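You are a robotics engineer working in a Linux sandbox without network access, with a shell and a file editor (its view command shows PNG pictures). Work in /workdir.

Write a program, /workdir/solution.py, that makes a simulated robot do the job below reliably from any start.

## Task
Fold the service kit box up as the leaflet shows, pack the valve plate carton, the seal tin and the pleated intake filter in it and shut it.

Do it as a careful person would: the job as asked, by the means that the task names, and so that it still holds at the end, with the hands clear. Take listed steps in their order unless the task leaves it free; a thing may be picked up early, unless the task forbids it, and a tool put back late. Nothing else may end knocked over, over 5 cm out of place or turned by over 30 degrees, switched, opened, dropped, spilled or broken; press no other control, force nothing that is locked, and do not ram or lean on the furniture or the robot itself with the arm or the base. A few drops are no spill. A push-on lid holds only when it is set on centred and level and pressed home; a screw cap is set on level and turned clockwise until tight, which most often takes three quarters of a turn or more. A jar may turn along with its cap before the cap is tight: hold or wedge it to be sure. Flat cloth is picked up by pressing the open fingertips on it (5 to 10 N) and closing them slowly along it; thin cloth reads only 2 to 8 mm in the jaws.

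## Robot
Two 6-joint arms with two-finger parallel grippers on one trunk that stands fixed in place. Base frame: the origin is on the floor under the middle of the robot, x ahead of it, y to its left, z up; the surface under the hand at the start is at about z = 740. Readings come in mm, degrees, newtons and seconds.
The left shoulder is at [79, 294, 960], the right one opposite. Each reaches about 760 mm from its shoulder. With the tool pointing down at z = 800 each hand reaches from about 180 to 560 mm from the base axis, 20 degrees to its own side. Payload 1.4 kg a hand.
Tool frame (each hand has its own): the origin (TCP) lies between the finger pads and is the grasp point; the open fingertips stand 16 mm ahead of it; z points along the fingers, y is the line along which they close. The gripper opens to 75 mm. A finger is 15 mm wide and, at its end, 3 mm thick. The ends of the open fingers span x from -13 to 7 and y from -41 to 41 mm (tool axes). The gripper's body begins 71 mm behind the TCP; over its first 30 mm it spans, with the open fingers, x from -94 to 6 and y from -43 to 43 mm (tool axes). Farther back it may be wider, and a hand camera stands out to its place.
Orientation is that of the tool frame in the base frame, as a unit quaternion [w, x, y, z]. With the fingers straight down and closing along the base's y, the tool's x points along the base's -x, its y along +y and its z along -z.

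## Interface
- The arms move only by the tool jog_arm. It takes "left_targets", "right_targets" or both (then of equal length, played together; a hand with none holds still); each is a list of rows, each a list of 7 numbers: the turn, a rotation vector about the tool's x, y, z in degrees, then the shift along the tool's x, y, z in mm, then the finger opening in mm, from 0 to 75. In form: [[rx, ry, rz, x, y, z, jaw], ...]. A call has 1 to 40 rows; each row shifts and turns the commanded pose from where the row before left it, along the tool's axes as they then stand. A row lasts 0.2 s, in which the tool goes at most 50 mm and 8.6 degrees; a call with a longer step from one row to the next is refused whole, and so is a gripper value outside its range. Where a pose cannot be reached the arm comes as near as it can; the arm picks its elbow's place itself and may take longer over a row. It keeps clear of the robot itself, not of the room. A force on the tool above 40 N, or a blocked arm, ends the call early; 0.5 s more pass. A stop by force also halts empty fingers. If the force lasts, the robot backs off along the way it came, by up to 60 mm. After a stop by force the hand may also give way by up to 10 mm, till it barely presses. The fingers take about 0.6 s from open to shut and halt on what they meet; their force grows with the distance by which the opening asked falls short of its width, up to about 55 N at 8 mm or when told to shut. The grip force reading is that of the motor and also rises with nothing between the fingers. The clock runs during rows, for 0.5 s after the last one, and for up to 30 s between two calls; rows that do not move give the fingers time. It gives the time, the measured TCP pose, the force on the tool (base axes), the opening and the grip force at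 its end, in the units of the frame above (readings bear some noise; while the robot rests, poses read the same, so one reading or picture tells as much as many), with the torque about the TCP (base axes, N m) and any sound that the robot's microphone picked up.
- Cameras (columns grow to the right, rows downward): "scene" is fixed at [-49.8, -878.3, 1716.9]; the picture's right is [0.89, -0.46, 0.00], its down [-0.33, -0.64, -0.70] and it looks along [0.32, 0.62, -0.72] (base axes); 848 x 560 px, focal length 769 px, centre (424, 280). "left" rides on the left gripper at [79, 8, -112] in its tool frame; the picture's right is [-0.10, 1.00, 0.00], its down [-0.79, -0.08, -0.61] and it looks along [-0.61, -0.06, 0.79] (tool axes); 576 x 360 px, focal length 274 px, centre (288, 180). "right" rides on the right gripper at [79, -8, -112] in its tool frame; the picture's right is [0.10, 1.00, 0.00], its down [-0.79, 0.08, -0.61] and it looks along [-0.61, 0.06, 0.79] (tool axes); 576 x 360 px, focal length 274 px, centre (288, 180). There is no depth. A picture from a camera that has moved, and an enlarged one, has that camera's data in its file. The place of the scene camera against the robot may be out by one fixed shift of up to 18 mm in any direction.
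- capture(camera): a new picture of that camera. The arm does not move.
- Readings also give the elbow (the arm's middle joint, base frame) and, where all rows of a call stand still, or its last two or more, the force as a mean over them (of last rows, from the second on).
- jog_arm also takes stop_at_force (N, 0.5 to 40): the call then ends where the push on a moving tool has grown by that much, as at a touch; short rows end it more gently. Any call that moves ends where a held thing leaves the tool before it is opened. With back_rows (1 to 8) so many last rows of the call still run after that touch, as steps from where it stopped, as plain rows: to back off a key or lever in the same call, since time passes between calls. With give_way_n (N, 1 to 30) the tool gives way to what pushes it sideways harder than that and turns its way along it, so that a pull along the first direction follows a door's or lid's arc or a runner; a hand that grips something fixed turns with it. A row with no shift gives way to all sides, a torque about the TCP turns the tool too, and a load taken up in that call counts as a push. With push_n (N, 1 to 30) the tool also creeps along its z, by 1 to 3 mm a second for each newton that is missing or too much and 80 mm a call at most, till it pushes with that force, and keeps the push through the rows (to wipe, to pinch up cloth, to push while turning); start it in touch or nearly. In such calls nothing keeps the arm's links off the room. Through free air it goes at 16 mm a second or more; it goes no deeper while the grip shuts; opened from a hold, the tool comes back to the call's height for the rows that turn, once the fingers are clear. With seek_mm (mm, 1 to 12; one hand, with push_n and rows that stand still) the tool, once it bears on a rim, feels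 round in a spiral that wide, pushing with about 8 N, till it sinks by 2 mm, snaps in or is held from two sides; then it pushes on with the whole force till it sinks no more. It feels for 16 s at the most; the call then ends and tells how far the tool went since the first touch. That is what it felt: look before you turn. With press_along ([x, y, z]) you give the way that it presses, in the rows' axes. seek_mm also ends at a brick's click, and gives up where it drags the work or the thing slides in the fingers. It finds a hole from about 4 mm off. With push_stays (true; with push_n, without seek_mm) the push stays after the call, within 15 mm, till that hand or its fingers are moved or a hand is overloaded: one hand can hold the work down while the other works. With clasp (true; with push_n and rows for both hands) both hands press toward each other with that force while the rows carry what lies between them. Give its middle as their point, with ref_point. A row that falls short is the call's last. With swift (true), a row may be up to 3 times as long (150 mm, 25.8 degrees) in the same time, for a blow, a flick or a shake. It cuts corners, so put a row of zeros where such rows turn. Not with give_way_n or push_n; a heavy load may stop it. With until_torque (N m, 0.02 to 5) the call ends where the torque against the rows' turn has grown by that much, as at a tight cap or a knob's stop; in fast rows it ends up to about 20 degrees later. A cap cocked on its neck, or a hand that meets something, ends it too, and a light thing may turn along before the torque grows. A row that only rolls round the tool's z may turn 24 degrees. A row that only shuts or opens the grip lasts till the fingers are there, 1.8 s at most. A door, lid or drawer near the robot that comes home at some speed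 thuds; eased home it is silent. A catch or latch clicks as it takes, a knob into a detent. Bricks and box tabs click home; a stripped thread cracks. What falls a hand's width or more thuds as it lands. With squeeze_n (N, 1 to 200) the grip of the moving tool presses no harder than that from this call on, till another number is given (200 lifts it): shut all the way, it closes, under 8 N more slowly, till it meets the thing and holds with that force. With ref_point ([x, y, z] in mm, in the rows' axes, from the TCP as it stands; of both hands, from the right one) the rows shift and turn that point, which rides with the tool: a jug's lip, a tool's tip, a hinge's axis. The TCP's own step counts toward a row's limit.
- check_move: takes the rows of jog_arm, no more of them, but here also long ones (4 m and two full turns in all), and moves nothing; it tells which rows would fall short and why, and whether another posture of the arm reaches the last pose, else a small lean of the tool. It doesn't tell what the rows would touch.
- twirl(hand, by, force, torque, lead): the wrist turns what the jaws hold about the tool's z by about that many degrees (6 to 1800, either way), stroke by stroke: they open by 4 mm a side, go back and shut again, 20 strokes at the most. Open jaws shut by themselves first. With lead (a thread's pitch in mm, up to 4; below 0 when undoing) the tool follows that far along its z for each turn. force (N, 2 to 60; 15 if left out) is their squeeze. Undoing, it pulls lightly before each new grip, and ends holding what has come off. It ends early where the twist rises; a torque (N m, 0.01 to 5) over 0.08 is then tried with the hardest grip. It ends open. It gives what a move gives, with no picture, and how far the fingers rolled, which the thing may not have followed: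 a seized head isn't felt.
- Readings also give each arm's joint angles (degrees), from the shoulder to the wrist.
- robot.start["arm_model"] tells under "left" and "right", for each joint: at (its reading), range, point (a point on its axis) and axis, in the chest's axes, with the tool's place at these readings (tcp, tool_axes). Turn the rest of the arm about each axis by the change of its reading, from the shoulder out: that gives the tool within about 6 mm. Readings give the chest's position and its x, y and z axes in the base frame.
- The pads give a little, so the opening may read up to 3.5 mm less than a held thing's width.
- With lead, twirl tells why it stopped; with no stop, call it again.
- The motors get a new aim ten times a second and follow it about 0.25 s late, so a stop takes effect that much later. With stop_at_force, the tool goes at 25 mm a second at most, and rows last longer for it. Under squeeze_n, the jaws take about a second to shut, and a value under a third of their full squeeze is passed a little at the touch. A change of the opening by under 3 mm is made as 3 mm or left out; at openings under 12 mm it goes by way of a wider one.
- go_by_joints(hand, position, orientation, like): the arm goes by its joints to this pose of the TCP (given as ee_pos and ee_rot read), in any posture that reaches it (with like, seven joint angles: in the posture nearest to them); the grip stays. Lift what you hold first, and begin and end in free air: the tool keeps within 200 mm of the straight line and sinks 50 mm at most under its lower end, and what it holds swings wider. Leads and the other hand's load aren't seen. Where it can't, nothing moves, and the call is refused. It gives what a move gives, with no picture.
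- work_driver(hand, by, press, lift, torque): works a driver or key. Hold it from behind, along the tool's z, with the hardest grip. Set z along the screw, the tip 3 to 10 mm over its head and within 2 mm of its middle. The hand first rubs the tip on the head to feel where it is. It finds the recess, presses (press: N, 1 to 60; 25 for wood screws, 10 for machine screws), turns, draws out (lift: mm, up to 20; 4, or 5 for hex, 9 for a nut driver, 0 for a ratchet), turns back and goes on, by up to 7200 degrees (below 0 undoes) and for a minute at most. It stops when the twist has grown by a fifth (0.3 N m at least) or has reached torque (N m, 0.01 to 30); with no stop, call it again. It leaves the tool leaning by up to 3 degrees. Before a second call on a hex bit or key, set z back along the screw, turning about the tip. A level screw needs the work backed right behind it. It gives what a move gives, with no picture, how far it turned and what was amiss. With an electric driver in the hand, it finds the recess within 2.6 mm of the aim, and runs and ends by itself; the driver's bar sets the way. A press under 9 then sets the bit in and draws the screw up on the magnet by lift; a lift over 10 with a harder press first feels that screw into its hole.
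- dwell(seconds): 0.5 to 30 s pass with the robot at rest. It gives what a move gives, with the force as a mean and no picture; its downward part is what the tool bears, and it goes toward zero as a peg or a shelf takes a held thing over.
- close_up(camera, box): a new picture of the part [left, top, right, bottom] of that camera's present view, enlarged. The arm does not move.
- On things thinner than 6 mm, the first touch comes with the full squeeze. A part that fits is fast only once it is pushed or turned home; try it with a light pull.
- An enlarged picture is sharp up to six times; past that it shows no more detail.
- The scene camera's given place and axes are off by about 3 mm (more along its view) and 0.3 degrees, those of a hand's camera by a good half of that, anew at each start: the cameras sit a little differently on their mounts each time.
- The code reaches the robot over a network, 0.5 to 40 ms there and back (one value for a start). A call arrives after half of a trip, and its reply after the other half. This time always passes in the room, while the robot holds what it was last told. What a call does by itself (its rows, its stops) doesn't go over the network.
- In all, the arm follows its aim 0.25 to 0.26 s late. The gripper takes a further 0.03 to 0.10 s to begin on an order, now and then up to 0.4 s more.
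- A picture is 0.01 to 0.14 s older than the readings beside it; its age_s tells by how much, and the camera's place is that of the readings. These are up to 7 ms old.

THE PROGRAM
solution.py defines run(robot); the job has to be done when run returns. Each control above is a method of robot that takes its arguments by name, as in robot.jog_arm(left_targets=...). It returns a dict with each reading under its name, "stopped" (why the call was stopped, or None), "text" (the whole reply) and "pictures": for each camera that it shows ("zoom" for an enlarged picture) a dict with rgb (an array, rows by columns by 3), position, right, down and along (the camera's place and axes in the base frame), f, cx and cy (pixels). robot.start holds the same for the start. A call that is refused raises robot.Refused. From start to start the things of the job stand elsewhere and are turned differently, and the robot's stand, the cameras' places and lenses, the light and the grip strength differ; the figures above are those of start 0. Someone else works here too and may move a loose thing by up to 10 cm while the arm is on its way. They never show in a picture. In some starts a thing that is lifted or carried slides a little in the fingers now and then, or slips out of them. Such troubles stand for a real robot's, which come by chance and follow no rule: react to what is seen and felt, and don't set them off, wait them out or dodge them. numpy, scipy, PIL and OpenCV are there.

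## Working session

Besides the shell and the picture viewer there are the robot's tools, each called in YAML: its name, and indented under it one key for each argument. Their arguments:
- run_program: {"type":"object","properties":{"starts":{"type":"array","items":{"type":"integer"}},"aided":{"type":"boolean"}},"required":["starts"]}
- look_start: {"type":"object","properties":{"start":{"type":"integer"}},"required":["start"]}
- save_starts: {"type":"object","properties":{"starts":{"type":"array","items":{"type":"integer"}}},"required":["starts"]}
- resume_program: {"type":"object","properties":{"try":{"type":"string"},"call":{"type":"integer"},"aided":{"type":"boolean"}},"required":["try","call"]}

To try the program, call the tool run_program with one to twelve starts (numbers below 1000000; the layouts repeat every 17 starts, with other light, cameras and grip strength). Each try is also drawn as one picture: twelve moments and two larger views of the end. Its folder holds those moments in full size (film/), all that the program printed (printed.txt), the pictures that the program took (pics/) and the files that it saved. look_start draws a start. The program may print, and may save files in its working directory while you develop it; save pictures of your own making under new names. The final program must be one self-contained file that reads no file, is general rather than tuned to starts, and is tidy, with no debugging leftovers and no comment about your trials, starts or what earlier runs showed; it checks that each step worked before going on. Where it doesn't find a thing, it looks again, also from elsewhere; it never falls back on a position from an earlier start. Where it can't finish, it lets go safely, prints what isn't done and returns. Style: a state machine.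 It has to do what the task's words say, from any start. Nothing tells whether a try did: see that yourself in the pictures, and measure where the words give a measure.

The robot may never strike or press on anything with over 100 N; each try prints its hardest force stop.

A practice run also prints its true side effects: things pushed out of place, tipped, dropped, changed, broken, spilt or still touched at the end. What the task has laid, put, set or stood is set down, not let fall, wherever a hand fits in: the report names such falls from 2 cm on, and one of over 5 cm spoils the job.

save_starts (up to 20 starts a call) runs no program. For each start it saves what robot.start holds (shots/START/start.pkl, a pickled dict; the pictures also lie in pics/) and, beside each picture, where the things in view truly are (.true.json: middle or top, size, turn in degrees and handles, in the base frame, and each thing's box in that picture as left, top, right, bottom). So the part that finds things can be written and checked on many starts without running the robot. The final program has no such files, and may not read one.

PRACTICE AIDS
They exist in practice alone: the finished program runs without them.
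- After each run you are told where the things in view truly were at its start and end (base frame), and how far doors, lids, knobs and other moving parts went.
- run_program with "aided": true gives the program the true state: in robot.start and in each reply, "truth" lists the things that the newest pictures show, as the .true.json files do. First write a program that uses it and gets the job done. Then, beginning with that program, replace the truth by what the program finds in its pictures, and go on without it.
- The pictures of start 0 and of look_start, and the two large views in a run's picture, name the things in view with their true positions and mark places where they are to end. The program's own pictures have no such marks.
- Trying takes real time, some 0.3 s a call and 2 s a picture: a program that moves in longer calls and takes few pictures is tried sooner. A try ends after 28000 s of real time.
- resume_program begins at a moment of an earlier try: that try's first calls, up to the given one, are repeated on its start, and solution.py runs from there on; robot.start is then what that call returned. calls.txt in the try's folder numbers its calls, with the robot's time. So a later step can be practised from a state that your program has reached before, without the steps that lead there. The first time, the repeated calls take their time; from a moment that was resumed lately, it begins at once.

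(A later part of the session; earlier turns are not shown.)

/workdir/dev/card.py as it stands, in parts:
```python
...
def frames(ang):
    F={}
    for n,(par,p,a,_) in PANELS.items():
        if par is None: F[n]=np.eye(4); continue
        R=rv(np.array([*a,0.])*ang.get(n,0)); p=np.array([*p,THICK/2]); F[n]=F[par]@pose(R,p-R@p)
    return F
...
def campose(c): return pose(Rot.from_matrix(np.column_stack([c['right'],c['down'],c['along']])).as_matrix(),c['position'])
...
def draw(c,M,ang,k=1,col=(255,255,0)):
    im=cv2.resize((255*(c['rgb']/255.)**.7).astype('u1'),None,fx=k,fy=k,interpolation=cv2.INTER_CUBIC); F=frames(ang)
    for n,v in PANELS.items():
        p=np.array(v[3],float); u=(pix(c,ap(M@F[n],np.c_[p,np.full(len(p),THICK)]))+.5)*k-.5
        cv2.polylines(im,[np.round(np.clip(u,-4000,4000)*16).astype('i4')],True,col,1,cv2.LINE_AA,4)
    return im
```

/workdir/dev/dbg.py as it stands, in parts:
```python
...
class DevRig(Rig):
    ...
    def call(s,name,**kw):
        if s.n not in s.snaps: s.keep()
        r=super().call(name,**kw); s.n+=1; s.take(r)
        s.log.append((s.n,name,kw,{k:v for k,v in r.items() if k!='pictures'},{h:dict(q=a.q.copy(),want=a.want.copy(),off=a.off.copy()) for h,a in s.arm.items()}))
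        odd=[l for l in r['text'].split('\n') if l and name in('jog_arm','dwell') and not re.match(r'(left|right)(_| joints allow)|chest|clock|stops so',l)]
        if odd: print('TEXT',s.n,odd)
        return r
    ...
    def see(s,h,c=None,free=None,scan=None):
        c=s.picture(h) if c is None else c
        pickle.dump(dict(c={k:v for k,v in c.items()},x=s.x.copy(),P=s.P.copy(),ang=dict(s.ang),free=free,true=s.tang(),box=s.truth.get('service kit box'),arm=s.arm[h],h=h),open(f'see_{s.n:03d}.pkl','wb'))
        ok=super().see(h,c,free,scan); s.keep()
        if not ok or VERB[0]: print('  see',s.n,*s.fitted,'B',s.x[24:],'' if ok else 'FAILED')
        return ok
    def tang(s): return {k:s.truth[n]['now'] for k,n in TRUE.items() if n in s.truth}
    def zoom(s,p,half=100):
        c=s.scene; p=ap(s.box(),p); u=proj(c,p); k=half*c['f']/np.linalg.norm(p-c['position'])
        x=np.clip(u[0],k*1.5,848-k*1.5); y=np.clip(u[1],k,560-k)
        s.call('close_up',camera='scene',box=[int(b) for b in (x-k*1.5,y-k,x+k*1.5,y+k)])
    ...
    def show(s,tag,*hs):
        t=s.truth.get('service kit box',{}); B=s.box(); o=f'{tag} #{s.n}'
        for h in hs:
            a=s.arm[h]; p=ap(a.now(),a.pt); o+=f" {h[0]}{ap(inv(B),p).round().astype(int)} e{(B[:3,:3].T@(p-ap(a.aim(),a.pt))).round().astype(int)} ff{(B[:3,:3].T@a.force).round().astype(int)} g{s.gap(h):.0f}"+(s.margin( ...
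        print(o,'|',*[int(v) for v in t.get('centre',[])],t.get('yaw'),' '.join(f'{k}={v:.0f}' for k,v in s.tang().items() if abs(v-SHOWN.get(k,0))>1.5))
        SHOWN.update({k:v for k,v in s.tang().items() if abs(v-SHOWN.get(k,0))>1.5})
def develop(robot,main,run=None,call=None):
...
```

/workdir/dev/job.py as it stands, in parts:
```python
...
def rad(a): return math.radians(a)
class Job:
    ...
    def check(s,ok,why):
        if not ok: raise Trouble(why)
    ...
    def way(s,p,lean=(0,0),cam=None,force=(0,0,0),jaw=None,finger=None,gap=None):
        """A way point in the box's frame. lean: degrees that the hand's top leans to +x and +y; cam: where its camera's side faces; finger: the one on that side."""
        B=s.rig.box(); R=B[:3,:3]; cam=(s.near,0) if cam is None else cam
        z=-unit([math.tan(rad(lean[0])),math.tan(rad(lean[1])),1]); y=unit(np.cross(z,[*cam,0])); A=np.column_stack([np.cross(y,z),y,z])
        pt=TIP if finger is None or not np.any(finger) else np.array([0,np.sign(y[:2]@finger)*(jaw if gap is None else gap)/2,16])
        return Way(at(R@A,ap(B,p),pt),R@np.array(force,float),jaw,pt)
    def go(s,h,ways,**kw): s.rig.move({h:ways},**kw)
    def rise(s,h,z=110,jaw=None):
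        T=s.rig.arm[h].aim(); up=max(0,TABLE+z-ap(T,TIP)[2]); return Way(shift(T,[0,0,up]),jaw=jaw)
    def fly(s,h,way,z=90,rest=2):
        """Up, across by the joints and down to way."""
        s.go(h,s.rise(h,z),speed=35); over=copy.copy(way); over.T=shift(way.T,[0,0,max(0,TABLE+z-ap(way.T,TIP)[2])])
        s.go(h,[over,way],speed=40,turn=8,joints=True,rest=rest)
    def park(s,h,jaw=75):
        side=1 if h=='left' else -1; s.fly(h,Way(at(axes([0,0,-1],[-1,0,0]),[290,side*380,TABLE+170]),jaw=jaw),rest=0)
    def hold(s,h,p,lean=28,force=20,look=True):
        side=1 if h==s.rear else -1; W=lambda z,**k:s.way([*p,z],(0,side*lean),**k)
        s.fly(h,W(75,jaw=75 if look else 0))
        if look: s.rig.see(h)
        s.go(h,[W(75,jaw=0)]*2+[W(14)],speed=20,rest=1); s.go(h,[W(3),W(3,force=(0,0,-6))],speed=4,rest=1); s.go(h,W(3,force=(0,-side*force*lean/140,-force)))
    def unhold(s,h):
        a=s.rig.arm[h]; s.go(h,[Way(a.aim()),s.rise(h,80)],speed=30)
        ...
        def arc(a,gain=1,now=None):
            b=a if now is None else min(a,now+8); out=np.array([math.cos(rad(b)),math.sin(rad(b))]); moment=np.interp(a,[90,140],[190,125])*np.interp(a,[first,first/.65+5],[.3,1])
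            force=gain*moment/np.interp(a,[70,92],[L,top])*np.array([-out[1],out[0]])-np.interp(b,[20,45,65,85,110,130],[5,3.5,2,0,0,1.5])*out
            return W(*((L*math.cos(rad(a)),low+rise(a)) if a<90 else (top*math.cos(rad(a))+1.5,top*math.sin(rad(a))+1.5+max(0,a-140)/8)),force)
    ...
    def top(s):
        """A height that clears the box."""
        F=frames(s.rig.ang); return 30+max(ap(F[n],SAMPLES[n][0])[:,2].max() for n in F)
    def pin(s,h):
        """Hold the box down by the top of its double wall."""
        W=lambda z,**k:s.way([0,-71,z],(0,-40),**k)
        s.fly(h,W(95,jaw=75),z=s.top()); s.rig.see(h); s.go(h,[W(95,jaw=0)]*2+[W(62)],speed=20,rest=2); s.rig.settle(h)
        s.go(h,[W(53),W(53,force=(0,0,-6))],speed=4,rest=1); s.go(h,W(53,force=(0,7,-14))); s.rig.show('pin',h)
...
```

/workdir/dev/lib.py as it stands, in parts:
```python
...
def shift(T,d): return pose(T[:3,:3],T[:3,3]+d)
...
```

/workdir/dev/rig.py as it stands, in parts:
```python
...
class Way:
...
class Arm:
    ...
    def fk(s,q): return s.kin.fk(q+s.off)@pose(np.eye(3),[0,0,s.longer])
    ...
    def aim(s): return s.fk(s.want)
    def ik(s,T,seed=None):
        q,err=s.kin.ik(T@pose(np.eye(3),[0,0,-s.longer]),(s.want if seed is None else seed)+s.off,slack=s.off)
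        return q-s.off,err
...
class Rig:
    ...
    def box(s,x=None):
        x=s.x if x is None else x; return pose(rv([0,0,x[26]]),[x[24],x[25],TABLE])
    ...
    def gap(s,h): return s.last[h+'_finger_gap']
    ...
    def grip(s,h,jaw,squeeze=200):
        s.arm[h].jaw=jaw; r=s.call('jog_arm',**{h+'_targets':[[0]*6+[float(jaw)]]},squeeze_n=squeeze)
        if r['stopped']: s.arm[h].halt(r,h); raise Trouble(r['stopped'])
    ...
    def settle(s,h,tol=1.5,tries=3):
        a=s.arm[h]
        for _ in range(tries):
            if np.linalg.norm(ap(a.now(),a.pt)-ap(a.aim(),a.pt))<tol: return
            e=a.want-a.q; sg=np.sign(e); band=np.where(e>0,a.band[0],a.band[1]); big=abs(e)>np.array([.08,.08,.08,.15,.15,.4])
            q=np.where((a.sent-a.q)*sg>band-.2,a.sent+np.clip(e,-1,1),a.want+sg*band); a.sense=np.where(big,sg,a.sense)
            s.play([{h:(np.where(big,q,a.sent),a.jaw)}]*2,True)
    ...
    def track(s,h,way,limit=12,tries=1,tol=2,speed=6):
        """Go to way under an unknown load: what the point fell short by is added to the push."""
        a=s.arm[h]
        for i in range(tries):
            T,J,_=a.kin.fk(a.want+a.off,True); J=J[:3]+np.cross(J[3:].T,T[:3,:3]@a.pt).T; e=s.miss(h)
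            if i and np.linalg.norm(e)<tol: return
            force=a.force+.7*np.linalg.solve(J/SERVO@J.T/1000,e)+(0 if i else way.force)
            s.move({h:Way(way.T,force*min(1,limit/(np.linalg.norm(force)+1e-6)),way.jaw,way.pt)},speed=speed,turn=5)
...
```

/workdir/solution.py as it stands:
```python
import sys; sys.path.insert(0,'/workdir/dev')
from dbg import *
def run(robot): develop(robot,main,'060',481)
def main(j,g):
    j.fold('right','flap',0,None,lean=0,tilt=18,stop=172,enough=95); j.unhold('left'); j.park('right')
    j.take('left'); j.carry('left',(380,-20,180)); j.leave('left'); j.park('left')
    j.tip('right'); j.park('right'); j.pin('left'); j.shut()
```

View /workdir/v/leaf.png

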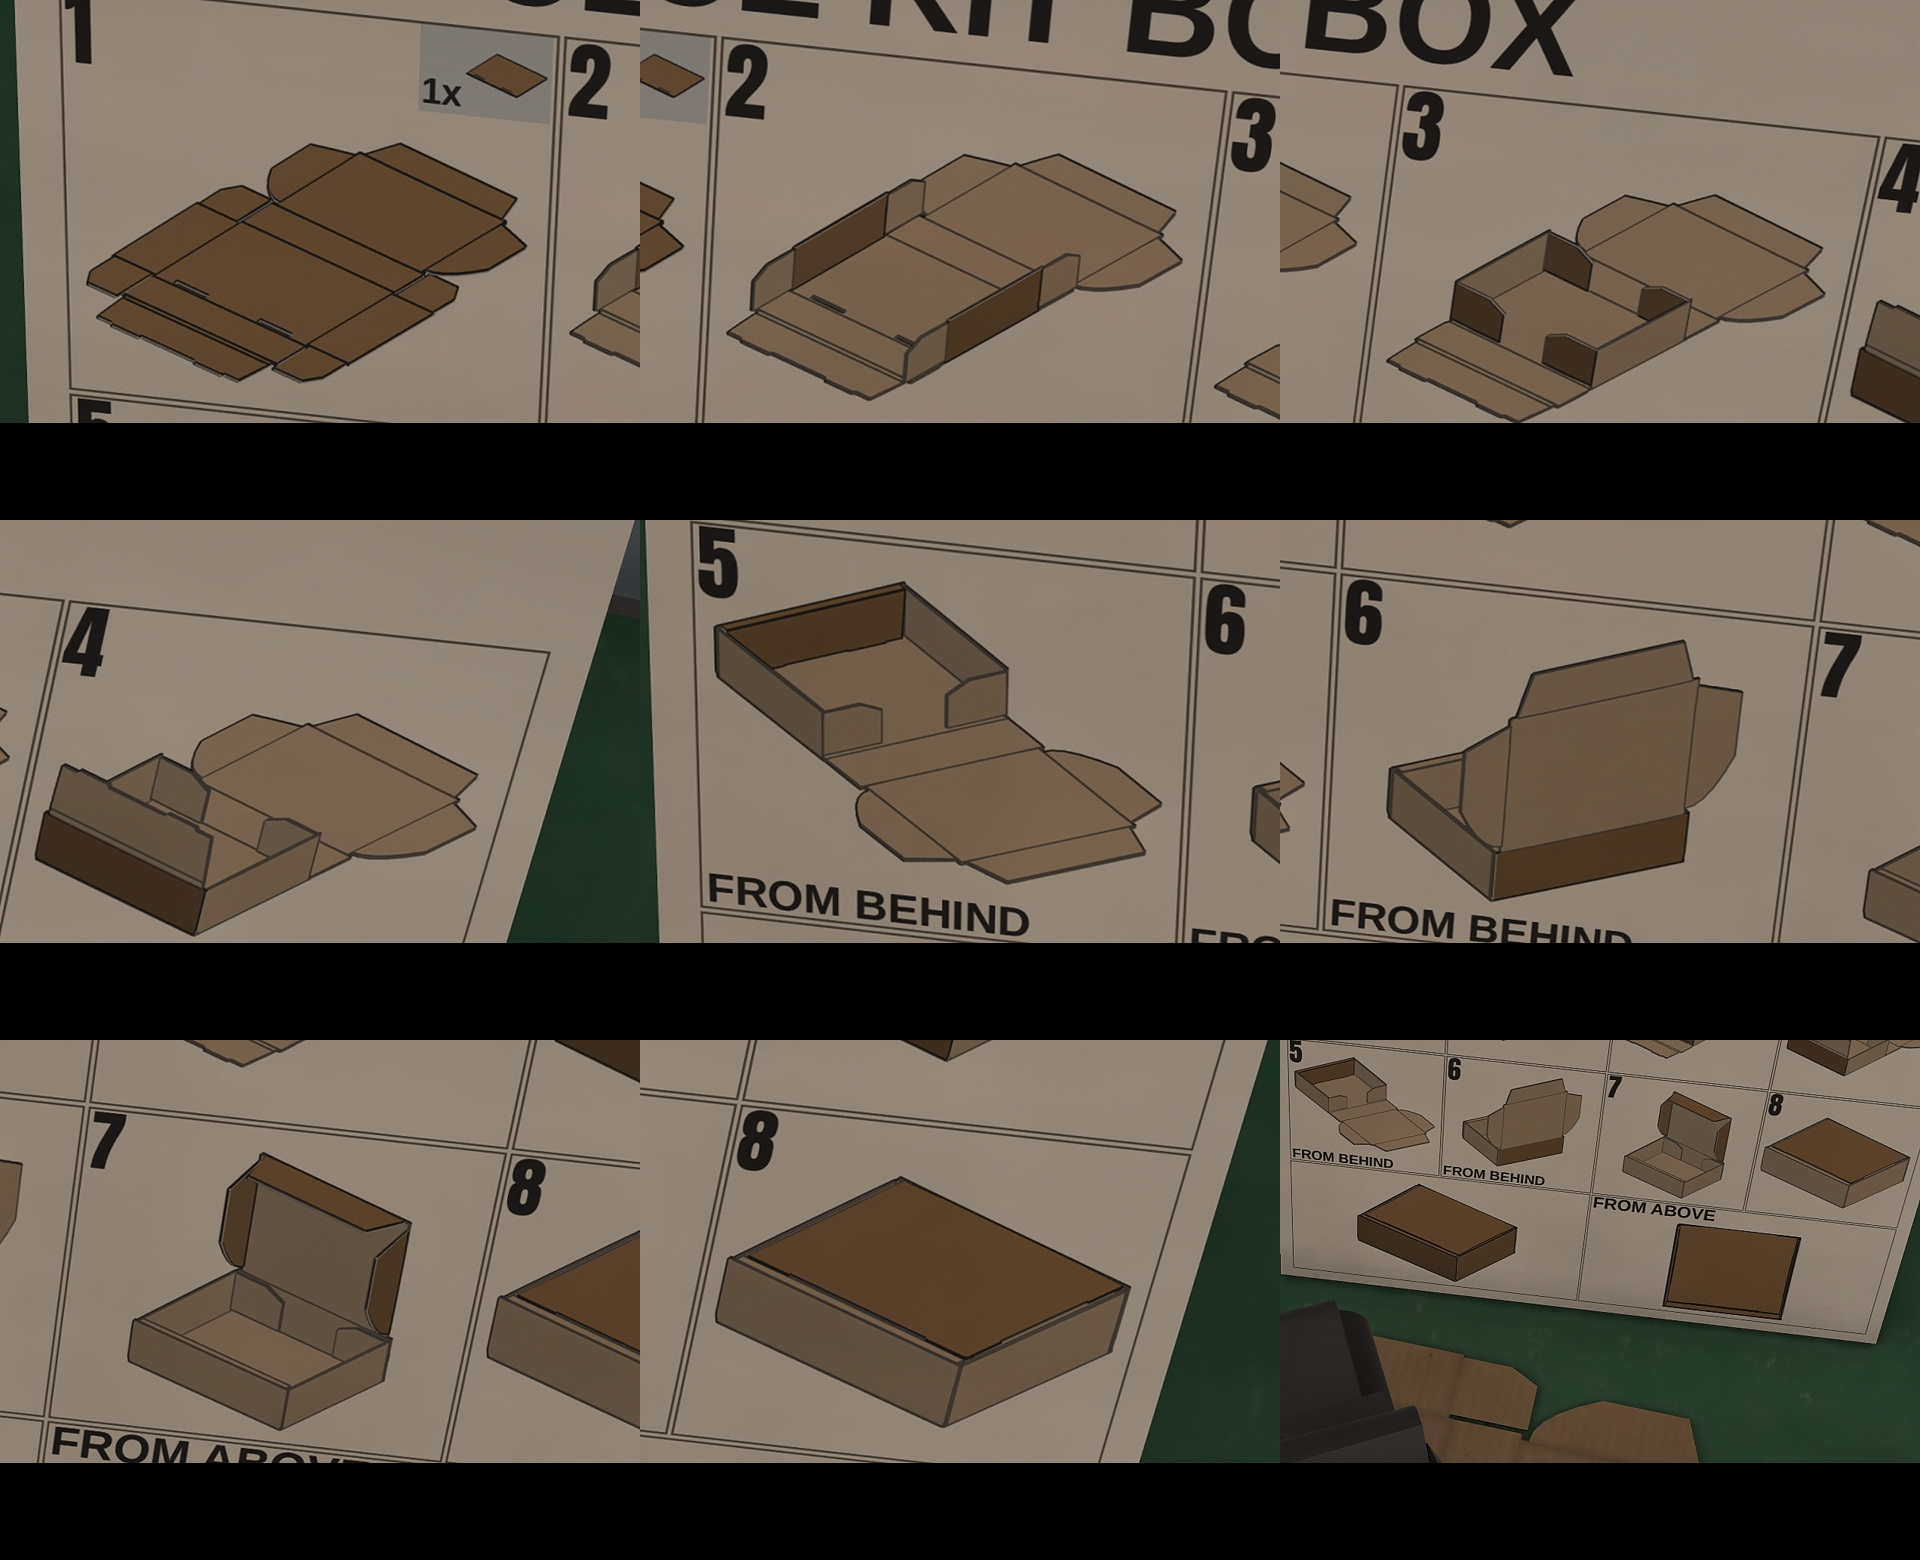

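```bash
cd /workdir
ls runs | tail -5; ls runs/061_start6 runs/061_start6/film runs/061_start6/pics; cat runs/061_start6/printed.txt; cat dev/dry.py; cat shots/6/pics/*scene.true.json | head -120
```

```text
057_start6
058_start6
059_start6
060_start6
061_start6
runs/061_start6:
calls.txt
film
film.png
log.pkl
pics
printed.txt
see_484.pkl
see_496.pkl
see_502.pkl
see_508.pkl
see_513.pkl
see_521.pkl
see_526.pkl
snaps.pkl
solution.py

runs/061_start6/film:
00_605s.png
01_637s.png
02_637s.png
03_673s.png
04_673s.png
05_710s.png
06_710s.png
07_749s.png
08_749s.png
09_793s.png
10_793s.png
11_793s.png

runs/061_start6/pics:
552_right.json
552_right.png
555_right.json
555_right.png
567_right.json
567_right.png
573_left.json
573_left.png
580_left.json
580_left.png
585_right.json
585_right.png
593_right.json
593_right.png
599_left.json
599_left.png
615_zoom.json
615_zoom.png
618_zoom.json
618_zoom.png
621_zoom.json
621_zoom.png
627_zoom.json
627_zoom.png
seen 70 #484 r[  3 300  66] e[0 1 0] ff[0 0 0] g75 | 374 28 741 178.0 front=89 top=84 inner=95 flap=83 side+=89 side-=89 fear+=90 fear-=90 bear+=77 bear-=73 wing+=80 wing-=78
by #486 r[ -1 275  22] e[-1  0  0] ff[0 0 0] g36 | 374 28 741 178.0 
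 |100/115/1.0 |130/142/1.0 |151/159/1.0 |169/172/1.0 |169/172/1.2 |169/172/1.4 #493 r[ -2 229   7] e[-2 -2  0] ff[ 0  1 -6] g36 | 374 28 741 178.0 flap=172
held #494 r[ -3 229   7] e[-3 -2  0] ff[ 0  1 -6] g36 | 374 28 741 178.0 
seen 111 #496 r[ -6 249  69] e[-6  0  0] ff[0 0 0] g75 | 374 28 741 178.0 flap=102
there #506 l[  2 -71  19] e[ 2 -3 -6] ff[0 0 0] g9 | 387 -17 742 179.0 
left #508 l[ -1 -61  72] e[-2  0 -7] ff[0 0 0] g75 | 387 -17 741 179.0 
tipped #517 r[  2  19 147] e[ 2  1 15] ff[ 0  0 -4] g10 | 387 -67 824 178.0 top=87 back=14 lid=36
left #521 r[ -7 -66  78] e[-6 -1 -2] ff[0 0 0] g75 | 395 -16 741 179.0 top=80 inner=99 back=4 lid=13 bear-=77
pin #532 l[ 18 -79  14] e[ 18  -8 -39] ff[  0   7 -14] g0 | 395 -16 741 179.0 
under #535 r[ -1 235  14] e[-1  4 -1] ff[0 0 0] g0 | 395 -16 741 179.0 
(45, 10) #536 r[  1 147  95] e[ 1 -2  4] ff[ 0 -2  0] g0 | 397 -7 761 180.0 back=9 lid=20
(58, 15) #537 r[  4 106  83] e[ 4 -6  4] ff[ 0 -4 -1] g0 | 398 -5 771 180.0 
(72, 15) #538 r[ 2 78 83] e[  2 -13  10] ff[ 0 -6 -1] g0 | 398 -7 780 180.0 lid=18
(86, 18) #539 r[ 1 50 88] e[  1 -23  17] ff[ 0 -8 -1] g0 | 397 -6 791 179.0 
(88, 35) #540 r[ 2 38 85] e[  2 -26  15] ff[ 0 -8 -2] g0 | 397 -4 800 179.0 lid=17
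(88, 50) #541 r[ 0 34 79] e[  0 -23  10] ff[ 0 -7 -3] g0 | 399 -2 805 179.0 back=7 lid=15
(88, 62) #543 r[-1 25 77] e[ -1 -16   4] ff[ 0 -6 -4] g0 | 402 1 811 -178.0 
(88, 72) #544 r[ 1 10 71] e[ 1 -8 -3] ff[ 0 -4 -4] g0 | 405 6 815 -177.0 
(88, 82) #546 r[ 1 -9 60] e[ 1 -4 -7] ff[ 0 -3 -5] g0 | 399 19 813 -178.0 
(88, 92) #547 r[  9 -14  26] e[  9  13 -27] ff[  0  -2 -10] g0 | 398 22 814 -178.0 back=5
off #550 r[ -8 -27 120] e[-8  0  0] ff[0 0 0] g0 | 397 23 813 -179.0 
later #552 r[ -5 -25 120] e[-5  2  0] ff[0 0 0] g0 | 397 22 813 -179.0 
# dry run of solution.py on ideal kinematics: catches code errors, reach and arm-arm guard trouble
import sys; sys.path.insert(0,'/workdir/dev')
import dbg,os
from dbg import *
class Fake:
    def __init__(s,st):
        s.start=pickle.load(open(f'/workdir/shots/{st}/start.pkl','rb')); s.t=0; s.g=None; s.warned=set()
        s.start['truth']=json.load(open(f'/workdir/shots/{st}/pics/000_scene.true.json'))['things']
    def bind(s,g): s.g=g; s.T={h:g.arm[h].cmd.copy() for h in H}; s.q={h:g.arm[h].q.copy() for h in H}; s.jaw={h:g.arm[h].jaw for h in H}
    def reply(s):
        r={'text':'','stopped':None,'clock':s.t,'pictures':{}}
        for h in H:
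            x,y,z,w=Rot.from_matrix(s.T[h][:3,:3]).as_quat(); q=np.zeros(7); q[IDX]=s.q[h]
            r.update({h+'_ee_pos':s.T[h][:3,3],h+'_ee_rot':[w,x,y,z],h+'_joint angles':q,h+'_force':np.zeros(3),h+'_finger_gap':s.jaw[h] or 55,h+'_finger_force':0})
        return r
    def jog_arm(s,left_targets=None,right_targets=None,**kw):
        R={h:r for h,r in zip(H,(left_targets,right_targets)) if r}; worst={}
        for i in range(len(next(iter(R.values())))):
            for h,rows in R.items():
                r=rows[i]; s.T[h]=s.T[h]@pose(rv(r[:3]),r[3:6]); s.jaw[h]=r[6]; k=s.g.arm[h].kin; s.q[h],e=k.ik(s.T[h],s.q[h])
                m=np.minimum(s.q[h]-k.lim[:,0],k.lim[:,1]-s.q[h])
                if m.min()<4: worst[h+' limit']=(int(m.argmin())+1,s.q[h].round())
                if s.q[h][2]<30: worst[h+' stretched']=s.q[h].round()
                for p in ([-43,0,-170],[-43,0,-100],[79,0,-112],[-43,0,-240]):
                    P=ap(s.T[h],p)
                    if P[0]<158+45 and 825-45<P[2]<870+45 and abs(P[1])<470: worst[h+' plate']=P.round()
            d=min(np.linalg.norm(ap(s.T['left'],[-43.6,0,-a])-ap(s.T['right'],[-43.6,0,-b])) for a in (170,240) for b in (170,240))
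            if d<150: worst['guard']=min(round(d),worst.get('guard',999))
            s.t+=.2
        s.t+=.5
        if worst: print('   !!',s.g.n+1,worst)
        return s.reply()
    def dwell(s,seconds): s.t+=seconds; return s.reply()
    def capture(s,camera): r=s.reply(); r['pictures'][camera]=None; return r
    def close_up(s,**k): return s.reply()
import json
if __name__=='__main__':
    os.makedirs('/tmp/dry',exist_ok=True); os.chdir('/tmp/dry'); dbg.DRY=True
    DevRig.see=lambda s,*a,**k:True
    if len(sys.argv)<3: DevRig.show=lambda s,*a:None
    Job.check=lambda s,ok,why:None
    ns={}; exec(open('/workdir/solution.py').read(),ns); f=Fake(sys.argv[1] if len(sys.argv)>1 else 6); ns['run'](f); print('dry time',round(f.t),'calls',f.g.n)
{"time_s": 0.0, "things": [{"name": "service kit box", "centre": [384.0, -87.0, 741.0], "size": [173.0, 143.0, 3.0], "yaw": 168.0, "tilt": 0, "foot_top_z": [740.0, 743.0], "box": [269, 260, 445, 347]}, {"name": "valve plate carton", "centre": [414.0, -471.0, 749.0], "size": [92.0, 58.0, 18.0], "yaw": 103.0, "tilt": 0, "foot_top_z": [740.0, 758.0], "box": [554, 411, 679, 503]}, {"name": "service kit box inside", "top": [383.0, -89.0, 743.0], "size": [146.0, 106.0], "yaw": 168.0}, {"name": "seal tin", "centre": [338.0, 272.0, 750.0], "size": [53.0, 53.0, 20.0], "yaw": 96.0, "tilt": 0, "foot_top_z": [740.0, 760.0], "box": [188, 196, 218, 221]}, {"name": "pleated intake filter", "centre": [457.0, 211.0, 751.0], "size": [46.0, 46.0, 22.0], "yaw": 125.0, "tilt": 0, "foot_top_z": [740.0, 762.0], "box": [274, 189, 305, 214]}, {"name": "service kit box lid", "centre": [345.0, -270.0, 741.0], "moves": "turns", "axis": [-0.98, 0.2, 0.0], "pivot": [359.0, -204.0, 741.0], "now": 0.0, "shut_open": [90.0, 0.0], "box": [323, 331, 522, 444]}, {"name":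 "service kit box back wall", "centre": [364.0, -181.0, 741.0], "moves": "turns", "axis": [-0.98, 0.2, 0.0], "pivot": [369.0, -157.0, 741.0], "now": -0.0, "shut_open": [90.0, 0.0], "box": [305, 310, 463, 370]}, {"name": "service kit box right front ear", "centre": [295.0, 31.0, 741.0], "handles": [[304.0, 52.0, 741.0]], "moves": "turns", "axis": [0.98, -0.2, 0.0], "pivot": [289.0, 2.0, 741.0], "now": -0.0, "shut_open": [90.0, 0.0], "box": [226, 269, 268, 297]}, {"name": "service kit box right lid wing", "centre": [247.0, -252.0, 741.0], "handles": [[231.0, -260.0, 741.0]], "moves": "turns", "axis": [0.2, 0.98, 0.0], "pivot": [265.0, -253.0, 741.0], "now": 0.0, "shut_open": [90.0, 0.0], "box": [301, 370, 367, 442]}, {"name": "service kit box right back ear", "centre": [256.0, -158.0, 741.0], "handles": [[256.0, -179.0, 741.0]], "moves": "turns", "axis": [-0.98, 0.2, 0.0], "pivot": [261.0, -131.0, 741.0], "now": 0.0, "shut_open": [90.0, 0.0], "box": [264, 344, 317, 381]}, {"name": "service kit box inner wall", "centre": [414.0, 60.0, 741.0], "handles": [[417.0, 75.0, 741.0]], "moves": "turns", "axis": [0.98, -0.2, 0.0], "pivot": [409.0, 37.0, 741.0], "now": 0.0, "shut_open": [90.0, 0.0], "box": [254, 231, 377, 269]}, {"name": "service kit box wall top", "centre": [409.0, 33.0, 741.0], "moves": "turns", "axis": [0.98, -0.2, 0.0], "pivot": [408.0, 30.0, 741.0], "now": -0.0, "shut_open": [90.0, 0.0], "box": [260, 244, 379, 271]}, {"name": "service kit box lid flap", "centre": [328.0, -354.0, 741.0], "handles": [[325.0, -366.0, 741.0]], "moves": "turns", "axis": [-0.98, 0.2, 0.0], "pivot": [332.0, -334.0, 741.0], "now": 0.0, "shut_open": [90.0, 0.0], "box": [375, 397, 529, 466]}, {"name": "service kit box left lid wing", "centre": [443.0, -293.0, 741.0], "handles": [[454.0, -307.0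, 741.0]], "moves": "turns", "axis": [-0.2, -0.98, 0.0], "pivot": [426.0, -286.0, 741.0], "now": 0.0, "shut_open": [90.0, 0.0], "box": [462, 332, 542, 392]}, {"name": "service kit box front wall", "centre": [403.0, 7.0, 741.0], "moves": "turns", "axis": [0.98, -0.2, 0.0], "pivot": [398.0, -17.0, 741.0], "now": -0.0, "shut_open": [90.0, 0.0], "box": [258, 245, 395, 288]}, {"name": "service kit box left back ear", "centre": [472.0, -203.0, 741.0], "handles": [[459.0, -221.0, 741.0]], "moves": "turns", "axis": [-0.98, 0.2, 0.0], "pivot": [478.0, -177.0, 741.0], "now": 0.0, "shut_open": [90.0, 0.0], "box": [445, 300, 492, 332]}]}
```

```bash
cd /workdir; cat runs/060_start6/printed.txt | tail -22; grep -n "def lift" -A14 bak/job_060.py; cat > dev/sv.py <<'E'
# replay saved see_NNN.pkl: python dev/sv.py RUN n n n
import sys; sys.path.insert(0,'/workdir/dev')
from dbg import *
def load(run,n): return pickle.load(open(glob.glob(f'/workdir/runs/{run}_*/see_{int(n):03d}.pkl')[0],'rb'))
def rig(d):
    g=Rig.__new__(Rig); g.x=d['x'].copy(); g.P=d['P'].copy(); g.ang=dict(d['ang']); g.sd=dict(d.get('sd',{})); g.arm={h:copy.deepcopy(d['arm']) for h in H}; return g
if __name__=='__main__':
    ims=[]
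    for n in sys.argv[2:]:
        d=load(sys.argv[1],n); g=rig(d); h=d['h']; c=d['c']; a=g.arm[h]; q=a.kin.ik(campose(c)@inv(a.mount),a.q)[0]
        M0=inv(a.kin.fk(q+a.off)@a.mount)@g.box(); im=draw(c,M0,g.ang,1,(255,0,0))
        ok=g.see(h,c,d['free']); M=inv(a.kin.fk(q+a.off)@a.mount)@g.box()
        print(n,ok,*g.fitted,'B',d['x'][24:],'->',g.x[24:],'true',d['box']['centre'],d['box']['yaw'],{k:(round(g.ang.get(k,0)),round(v)) for k,v in d['true'].items() if abs(g.ang.get(k,0)-v)>3})
        ims.append(np.hstack([im,draw(c,M,g.ang)]))
    cv2.imwrite('/workdir/v/sv.png',np.vstack(ims)[...,::-1])
E
python dev/sv.py 061 508 521 526
```

```text
held #479 r[-67 210  17] e[ 3 -2 -3] ff[ 6  0 -6] g36 | 374 29 741 178.0 wing-=140
seen 81 #481 r[-106  209   71] e[-4 -3  2] ff[0 0 0] g75 | 374 29 741 178.0 wing-=78
pin #490 l[  4 -69  46] e[ 4  0 -7] ff[  0   5 -14] g0 | 374 29 741 178.0 
up #496 r[  1 241  77] e[ 1  2 -4] ff[ 0 -2 -1] g2 | 374 29 742 179.0 back=11 lid=13 flap=77
up #497 r[  0 200 128] e[ 0 -1 -5] ff[ 0 -2 -1] g2 | 374 28 741 179.0 lid=40 flap=69
up #498 r[  0 137 162] e[  0  -5 -10] ff[ 0 -1 -2] g2 | 374 28 743 179.0 lid=69 flap=42
done #501 r[ -3 193 169] e[-3 -5  2] ff[0 0 0] g40 | 371 25 741 177.0 lid=34 flap=66
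under #504 r[ -1 218  56] e[-1  3  1] ff[0 0 0] g0 | 371 25 741 177.0 back=-0
lid 60 #505 r[ -2 145 133] e[-2 -5  3] ff[ 0 -2  0] g0 | 371 25 742 177.0 back=11 lid=70
lid 90 #506 r[ -3  67 152] e[-3 -8  0] ff[ 0 -2 -1] g0 | 371 25 741 177.0 lid=36 flap=81
lid 110 #507 r[  2  37 142] e[ 2 -3 -5] ff[ 0 -2 -2] g0 | 371 25 741 177.0 back=-0
lid 130 #508 r[  4   9 121] e[ 4  1 -9] ff[ 0 -1 -2] g0 | 371 25 741 177.0 
lid 145 #509 r[ 5 -3 99] e[  5   7 -12] ff[ 0  0 -2] g0 | 371 25 741 177.0 
lid 155 #512 r[  3 -13  85] e[  3   7 -11] ff[ 0  0 -2] g0 l[  2 -99  78] e[ 2  1 -4] ff[0 0 0] g0 | 371 24 742 177.0 
flap #513 r[  2 -14  85] e[  2   6 -11] ff[ 0  0 -2] g0 l[ -1 -50  78] e[-1  6  0] ff[0 3 0] g0 | 371 24 742 177.0 
in #515 r[  0 -19  66] e[  0   8 -12] ff[ 0  0 -2] g0 l[  1 -53  63] e[1 9 0] ff[0 2 0] g0 | 371 24 742 177.0 
away #516 r[  1 -19  66] e[  1   8 -12] ff[ 0  0 -2] g0 l[  1 -98  70] e[ 1  2 -5] ff[0 0 0] g0 | 371 24 742 177.0 
lid 173 #517 r[  0 -27  57] e[ 0  2 -8] ff[ 0 -1 -3] g0 | 371 24 742 177.0 
lid 180 #518 r[  4 -25  37] e[  4   6 -16] ff[ 0 -2 -5] g0 | 371 24 742 177.0 
lid 180 #519 r[ 13 -16  12] e[ 13  15 -41] ff[  0  -4 -12] g0 | 371 24 742 177.0 
off #522 r[ -4 -35 118] e[-4 -4 -2] ff[0 0 0] g0 | 371 24 742 177.0 
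later #523 r[ -2 -33 118] e[-2 -2 -2] ff[0 0 0] g0 | 371 24 742 177.0 
162:    def lift(s,h,angle=62):
163-        """Take the standing flap and raise the lid with it, which bends the back wall up."""
164-        g=s.rig; flap=g.ang['flap']
165-        def W(a,y=270,jaw=0,push=0): return s.way(ap(frames({'back':a,'flap':flap})['flap'],[0,y,1.5]),(s.near*22,-min(34,a+flap-90)),jaw=jaw,force=-push*np.array([0,math.cos(rad(a)),math.sin(rad(a))]))
166-        s.fly(h,W(0,325,50),z=80); g.see(h); s.go(h,W(0,jaw=50),speed=15,rest=1); g.grip(h,0,25); s.check(.5<g.gap(h)<9,'no flap')
167-        for a in (20,40,angle): s.go(h,W(a,push=2),speed=12,turn=4); g.show('up',h)
168-        g.zoom([0,60,80],180); g.call('dwell',seconds=4); rest=.6*(angle-10); g.ang['back']=rest; g.sd.update(back=8,lid=5)
169-        s.go(h,[W(rest)]+[W(rest,jaw=40)]*3+[W(rest,330,40)],speed=15,turn=5,squeeze_n=200); g.show('done',h)
170-    def shut(s):
171-        g=s.rig; h,o=s.rear,s.front
172-        def W(a,off=0,push=2,drag=1):
173-            F=frames({'back':min(a,90),'lid':max(0,a-90)})['lid']
174-            return s.way(ap(F,[0,222,-2-off]),(0,np.interp(a,[35,90,130],[52,32,28])),jaw=0,force=F[:3,:3]@[0,-drag,push])
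175-        a=g.ang['back']+g.ang.get('lid',0)
176-        s.fly(h,s.way([0,290,60],(0,52),jaw=0),z=s.top()); s.go(h,W(a,25,0,0),speed=15,rest=1); g.show('under',h)
508 True left 84 0.15 [-0.1 -0.3  0.3  5.7  1.6 -0.1] {} B [380. -20. 180.] -> [380.6 -14.5 179.6] true [387.0, -17.0, 741.0] 179.0 {'top': (90, 84), 'inner': (90, 95), 'flap': (111, 102), 'bear-': (77, 72)}
521 True right 41 0.07 [-0.  -0.3  0.4  2.4 -0.1 -0.5] {} B [384.1 -15.8 179.4] -> [383.  -13.5 179. ] true [395.0, -16.0, 741.0] 179.0 {'top': (90, 80), 'inner': (90, 99), 'back': (29, 4), 'lid': (0, 13), 'flap': (111, 102), 'bear-': (73, 77)}
526 True left 100 0.4 [-0.5 -0.2  0.2 -0.5  4.9  1.5] {} B [383.5 -13.6 179. ] -> [385.2 -13.1 178.9] true [395.0, -16.0, 741.0] 179.0 {'top': (90, 80), 'inner': (90, 99), 'back': (25, 4), 'lid': (-1, 13), 'flap': (111, 102), 'bear-': (73, 77)}
```

View /workdir/v/sv.png

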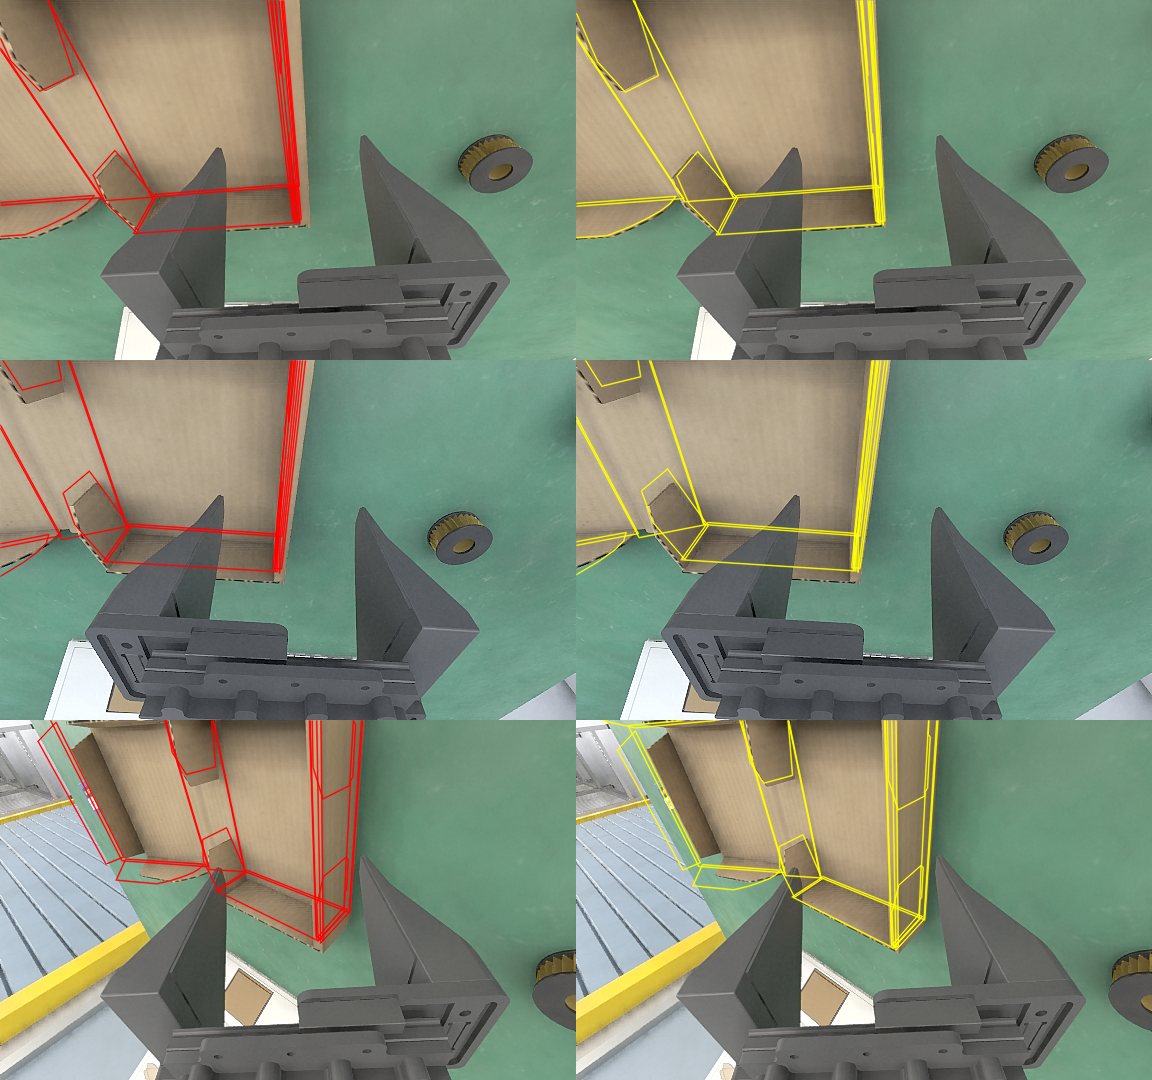

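```bash
cd /workdir; cp dev/job.py bak/job_061.py; python - <<'E'
s=open('dev/job.py').read()
i=s.index("    def pin(s,h):")
s=s[:i]+'''    def back(s,h,angle=80,wait=4):
        """Take a wing near the lid's crease and lead the back wall up along its arc."""
        g=s.rig; sg=s.near; name='wing'+'+-'[sg<0]
        def W(a,z=13,jaw=0,push=0,out=0):
            p=ap(frames({'back':a})['lid'],[sg*(82+out),163,z])
            return s.way(p,(0,15-a/2),(0,1),push*np.array([0,-math.sin(rad(a-15)),math.cos(rad(a-15))]),jaw)
        s.fly(h,W(0,65,44,out=5),z=80); g.see(h); s.go(h,W(0,jaw=44,out=4),speed=15,rest=1); g.grip(h,0,18); g.show('grip',h); s.check(.5<g.gap(h)<9,'no wing')
        for a in (15,30,45,60,70,angle): s.go(h,W(a,push=3+a/60),speed=10,turn=4); g.show('up',h)
        g.zoom([0,60,80],150); g.call('dwell',seconds=wait); g.ang['back']=.62*(angle-10); g.sd.update(back=8,lid=5)
        s.go(h,W(angle-15),speed=15); g.grip(h,36); s.go(h,Way(shift(g.arm[h].aim(),g.box()[:3,:3]@[sg*10,-25,70]))); g.show('done',h)
    def pin(s,h):
        """Hold the box by the front edge of its double wall's top."""
        W=lambda z,y=-74,**k:s.way([0,y,z],(0,-38),(0,-1),**k)
        s.fly(h,W(95,jaw=75),z=s.top()); s.rig.see(h); s.go(h,[W(95,jaw=0)]*2+[W(66)],speed=20,rest=2); s.rig.settle(h)
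        s.go(h,[W(53),W(53,force=(0,0,-6))],speed=4,rest=1); s.go(h,W(53,force=(0,7,-16))); s.rig.show('pin',h)
    def shut(s):
        g=s.rig; h,o=s.rear,s.front
        W=lambda y,z,lean,force=(0,0),jaw=72:s.way([0,y,z],(0,lean),None,[0,*force],jaw,(0,1))
        s.fly(h,W(260,36,56),z=s.top()); g.see(h); g.show('behind',h)
        for y,f in ((190,0),(150,-1),(120,-2),(95,-3),(73,-6)): s.go(h,W(y,36,56,(f,0)),speed=10); g.show('in',h)
        g.track(h,W(72,36,56),tries=2); g.show('upright',h); g.zoom([0,20,70],120)
        for lean in (48,40,33,26): s.go(h,W(72,36,lean,(-8,-1)),speed=10,turn=3); g.show('roll',h)
        g.zoom([0,-10,50],110)
        for lean in (20,14,10): s.go(h,W(72,36,lean,(-6,-4)),speed=10,turn=3); g.show('roll',h)
        g.zoom([0,-10,50],110); g.call('dwell',seconds=3)
        s.go(o,[Way(g.arm[o].aim()),s.rise(o,90)]); g.show('unpinned',h)
        W=lambda z,**k:s.way([0,-45,z],(0,-25),**k)
        s.go(o,[W(90),W(62)],rest=1); s.go(o,[W(51),W(51,force=(0,0,-15))],speed=5,rest=2); g.show('pressed',o); g.zoom([0,-10,50],110)
        s.go(h,[Way(g.arm[h].aim()),s.rise(h,120)]); g.show('off',h); s.go(o,[Way(g.arm[o].aim()),s.rise(o,120)]); g.show('off',o); g.call('dwell',seconds=5); g.show('later',h); g.zoom([0,-10,40],110)
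'''
open('dev/job.py','w').write(s)
s=open('dev/dbg.py').read()
s=s.replace("    def tang(s):","    def cheat(s): s.ang.update(s.tang()); s.sd={k:1.5 for k in s.sd}\n    def tang(s):")
s=s.replace("free=free,true=","free=free,sd=dict(s.sd),true=")
open('dev/dbg.py','w').write(s)
E
cat > solution.py <<'E'
import sys; sys.path.insert(0,'/workdir/dev')
from dbg import *
def run(robot): develop(robot,main,'061',496)
def main(j,g):
    VERB[0]=True
    g.cheat(); j.unhold('left'); j.park('right'); j.hold('left',(-35,10),30)
    j.back('right'); j.park('right'); j.unhold('left'); g.see('left'); g.cheat(); j.pin('left'); j.shut()
E
python dev/dry.py 6
```

```text
   !! 519 {'right limit': (4, array([ 60.,  41.,  69.,  84.,  98., -34.]))}
   !! 520 {'right limit': (4, array([ 60.,  41.,  69.,  84.,  98., -34.]))}
dry time 88 calls 558
```

```bash
cd /workdir; sed -i 's|return s.way(p,(0,15-a/2),(0,1),|return s.way(p,(sg*6,15-a*.44),(0,1),|' dev/job.py; python dev/dry.py 6
```

```text
dry time 88 calls 558
```

resume_program:
  try: "061_start6"
  call: 496
  aided: true

```text
start 6: the program ran to its end; ended at 724 s after 19 calls; force stops 0; side effects: kit box is still touched; kit box lid is still touched; kit box right dust is still touched; kit box does not stay where it was left; picture: runs/062_start6/film.png
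truly, at the start (base frame, mm): service kit box middle [384.0, -87.0, 741.0], turned 168.0 degrees; valve plate carton middle [414.0, -471.0, 749.0], turned 103.0 degrees; service kit box inside top [383.0, -89.0, 743.0], turned 168.0 degrees; seal tin middle [338.0, 272.0, 750.0], turned 96.0 degrees; pleated intake filter middle [457.0, 211.0, 751.0], turned 125.0 degrees; service kit box lid middle [345.0, -270.0, 741.0], turned to 0.0 degrees (shut 90.0, open 0.0); service kit box back wall middle [364.0, -181.0, 741.0], turned to -0.0 degrees (shut 90.0, open 0.0); service kit box right front ear middle [295.0, 31.0, 741.0], turned to -0.0 degrees (shut 90.0, open 0.0); service kit box right lid wing middle [247.0, -252.0, 741.0], turned to 0.0 degrees (shut 90.0, open 0.0); service kit box right back ear middle [256.0, -158.0, 741.0], turned to 0.0 degrees (shut 90.0, open 0.0); service kit box inner wall middle [414.0, 60.0, 741.0], turned to 0.0 degrees (shut 90.0, open 0.0); service kit box wall top middle [409.0, 33.0, 741.0], turned to -0.0 degrees (shut 90.0, open 0.0); service kit box lid flap middle [328.0, -354.0, 741.0], turned to 0.0 degrees (shut 90.0, open 0.0); service kit box left lid wing middle [443.0, -293.0, 741.0], turned to 0.0 degrees (shut 90.0, open 0.0); service kit box front wall middle [403.0, 7.0, 741.0], turned to -0.0 degrees (shut 90.0, open 0.0); service kit box left back ear middle [472.0, -203.0, 741.0], turned to 0.0 degrees (shut 90.0, open 0.0)
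truly, at the end (base frame, mm): service kit box middle [368.0, 43.0, 757.0], turned 168.0 degrees; valve plate carton middle [414.0, -471.0, 749.0], turned 103.0 degrees; service kit box inside top [368.0, 41.0, 759.0], turned 168.0 degrees; seal tin middle [338.0, 272.0, 750.0], turned 96.0 degrees; pleated intake filter middle [457.0, 211.0, 751.0], turned 125.0 degrees; service kit box right lid wing middle [266.0, -99.0, 845.0], turned to 74.6 degrees (shut 90.0, open 0.0); service kit box left side middle [457.0, 25.0, 765.0], turned to 88.3 degrees (shut 90.0, open 0.0); service kit box inner wall middle [386.0, 105.0, 782.0], turned to 96.0 degrees (shut 90.0, open 0.0); service kit box front wall middle [387.0, 112.0, 781.0], turned to 89.4 degrees (shut 90.0, open 0.0); service kit box right back ear middle [299.0, -18.0, 792.0], turned to 77.4 degrees (shut 90.0, open 0.0); service kit box wall top middle [391.0, 108.0, 805.0], turned to 83.0 degrees (shut 90.0, open 0.0); service kit box left back ear middle [416.0, -44.0, 770.0], turned to 75.4 degrees (shut 90.0, open 0.0); service kit box lid middle [345.0, -124.0, 814.0], turned to 22.4 degrees (shut 90.0, open 0.0); service kit box back wall middle [350.0, -50.0, 764.0], turned to 17.5 degrees (shut 90.0, open 0.0); service kit box right side middle [289.0, 59.0, 797.0], turned to 88.8 degrees (shut 90.0, open 0.0); service kit box lid flap middle [347.0, -161.0, 867.0], turned to 101.8 degrees (shut 90.0, open 0.0)
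truly, parts that move: service kit box lid turns from 90 (shut) to 0 (open) degrees: 0 at the start, -4.9 to 22.4 on the way, 22.4 at the end; service kit box back wall turns from 90 (shut) to 0 (open) degrees: -0 at the start, -0.1 to 17.5 on the way, 17.5 at the end; service kit box right front ear turns from 90 (shut) to 0 (open) degrees: -0 at the start, -0 to -0 on the way, -0 at the end; service kit box right lid wing turns from 90 (shut) to 0 (open) degrees: 0 at the start, 0 to 79.9 on the way, 74.6 at the end; service kit box right back ear turns from 90 (shut) to 0 (open) degrees: 0 at the start, 0 to 77.4 on the way, 77.4 at the end; service kit box inner wall turns from 90 (shut) to 0 (open) degrees: 0 at the start, 0 to 96 on the way, 96 at the end; service kit box wall top turns from 90 (shut) to 0 (open) degrees: -0 at the start, -0 to 84 on the way, 83 at the end; service kit box lid flap turns from 90 (shut) to 0 (open) degrees: 0 at the start, 0 to 172 on the way, 101.8 at the end
  see 502 left 125 0.26 [ 0.1 -0.5  1.  -3.  -1.8  3.4] {'bear+': 77, 'bear-': 73, 'wing+': 80, 'wing-': 78, 'flap': 103} B [370.6  32.8 179.1] 
  see 508 right 157 0.62 [-0.1 -0.4  0.3 -0.5 -0.2 -0.8] {'bear+': 77, 'bear-': 73, 'wing+': 82, 'wing-': 78, 'flap': 103} B [370.6  32.8 179.1] FAILED
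grip #510 r[ 83 160  13] e[-3 -3  0] ff[0 0 0] g3 | 376 29 746 178.0 front=89 top=84 inner=95 flap=102 side+=89 side-=89 fear+=90 fear-=90 bear+=77 bear-=72 wing+=80 wing-=78
up #511 r[ 80 159  35] e[-2  2 -2] ff[0 0 3] g2 | 376 29 749 178.0 back=12 lid=-5
up #512 r[ 82 153  49] e[ 0  8 -8] ff[ 0 -1  3] g2 | 375 30 752 177.0 back=14 lid=2 wing+=77
up #513 r[ 89 142  62] e[  7  14 -12] ff[ 0 -2  3] g2 | 373 35 755 174.0 lid=10
up #514 r[ 98 127  74] e[ 16  20 -13] ff[ 0 -3  3] g2 | 370 40 757 170.0 back=16 lid=18 bear-=74 wing+=74
TEXT 515 ['right hand out of reach, approached as far as the arm can: row 2 (row 2: the arm would meet the other arm; short by 5.0 mm and 1.0 degrees)']
TROUBLE right hand out of reach, approached as far as the arm can: row 2 (row 2: the arm would meet the other arm; short by 5.0 mm and 1.0 degrees)
end #515 l[-27  -1   7] e[  8 -11   4] ff[  0   4 -20] g0 r[101 118  77] e[0 0 0] ff[0 0 0] g2 | 368 43 757 168.0 lid=22
```

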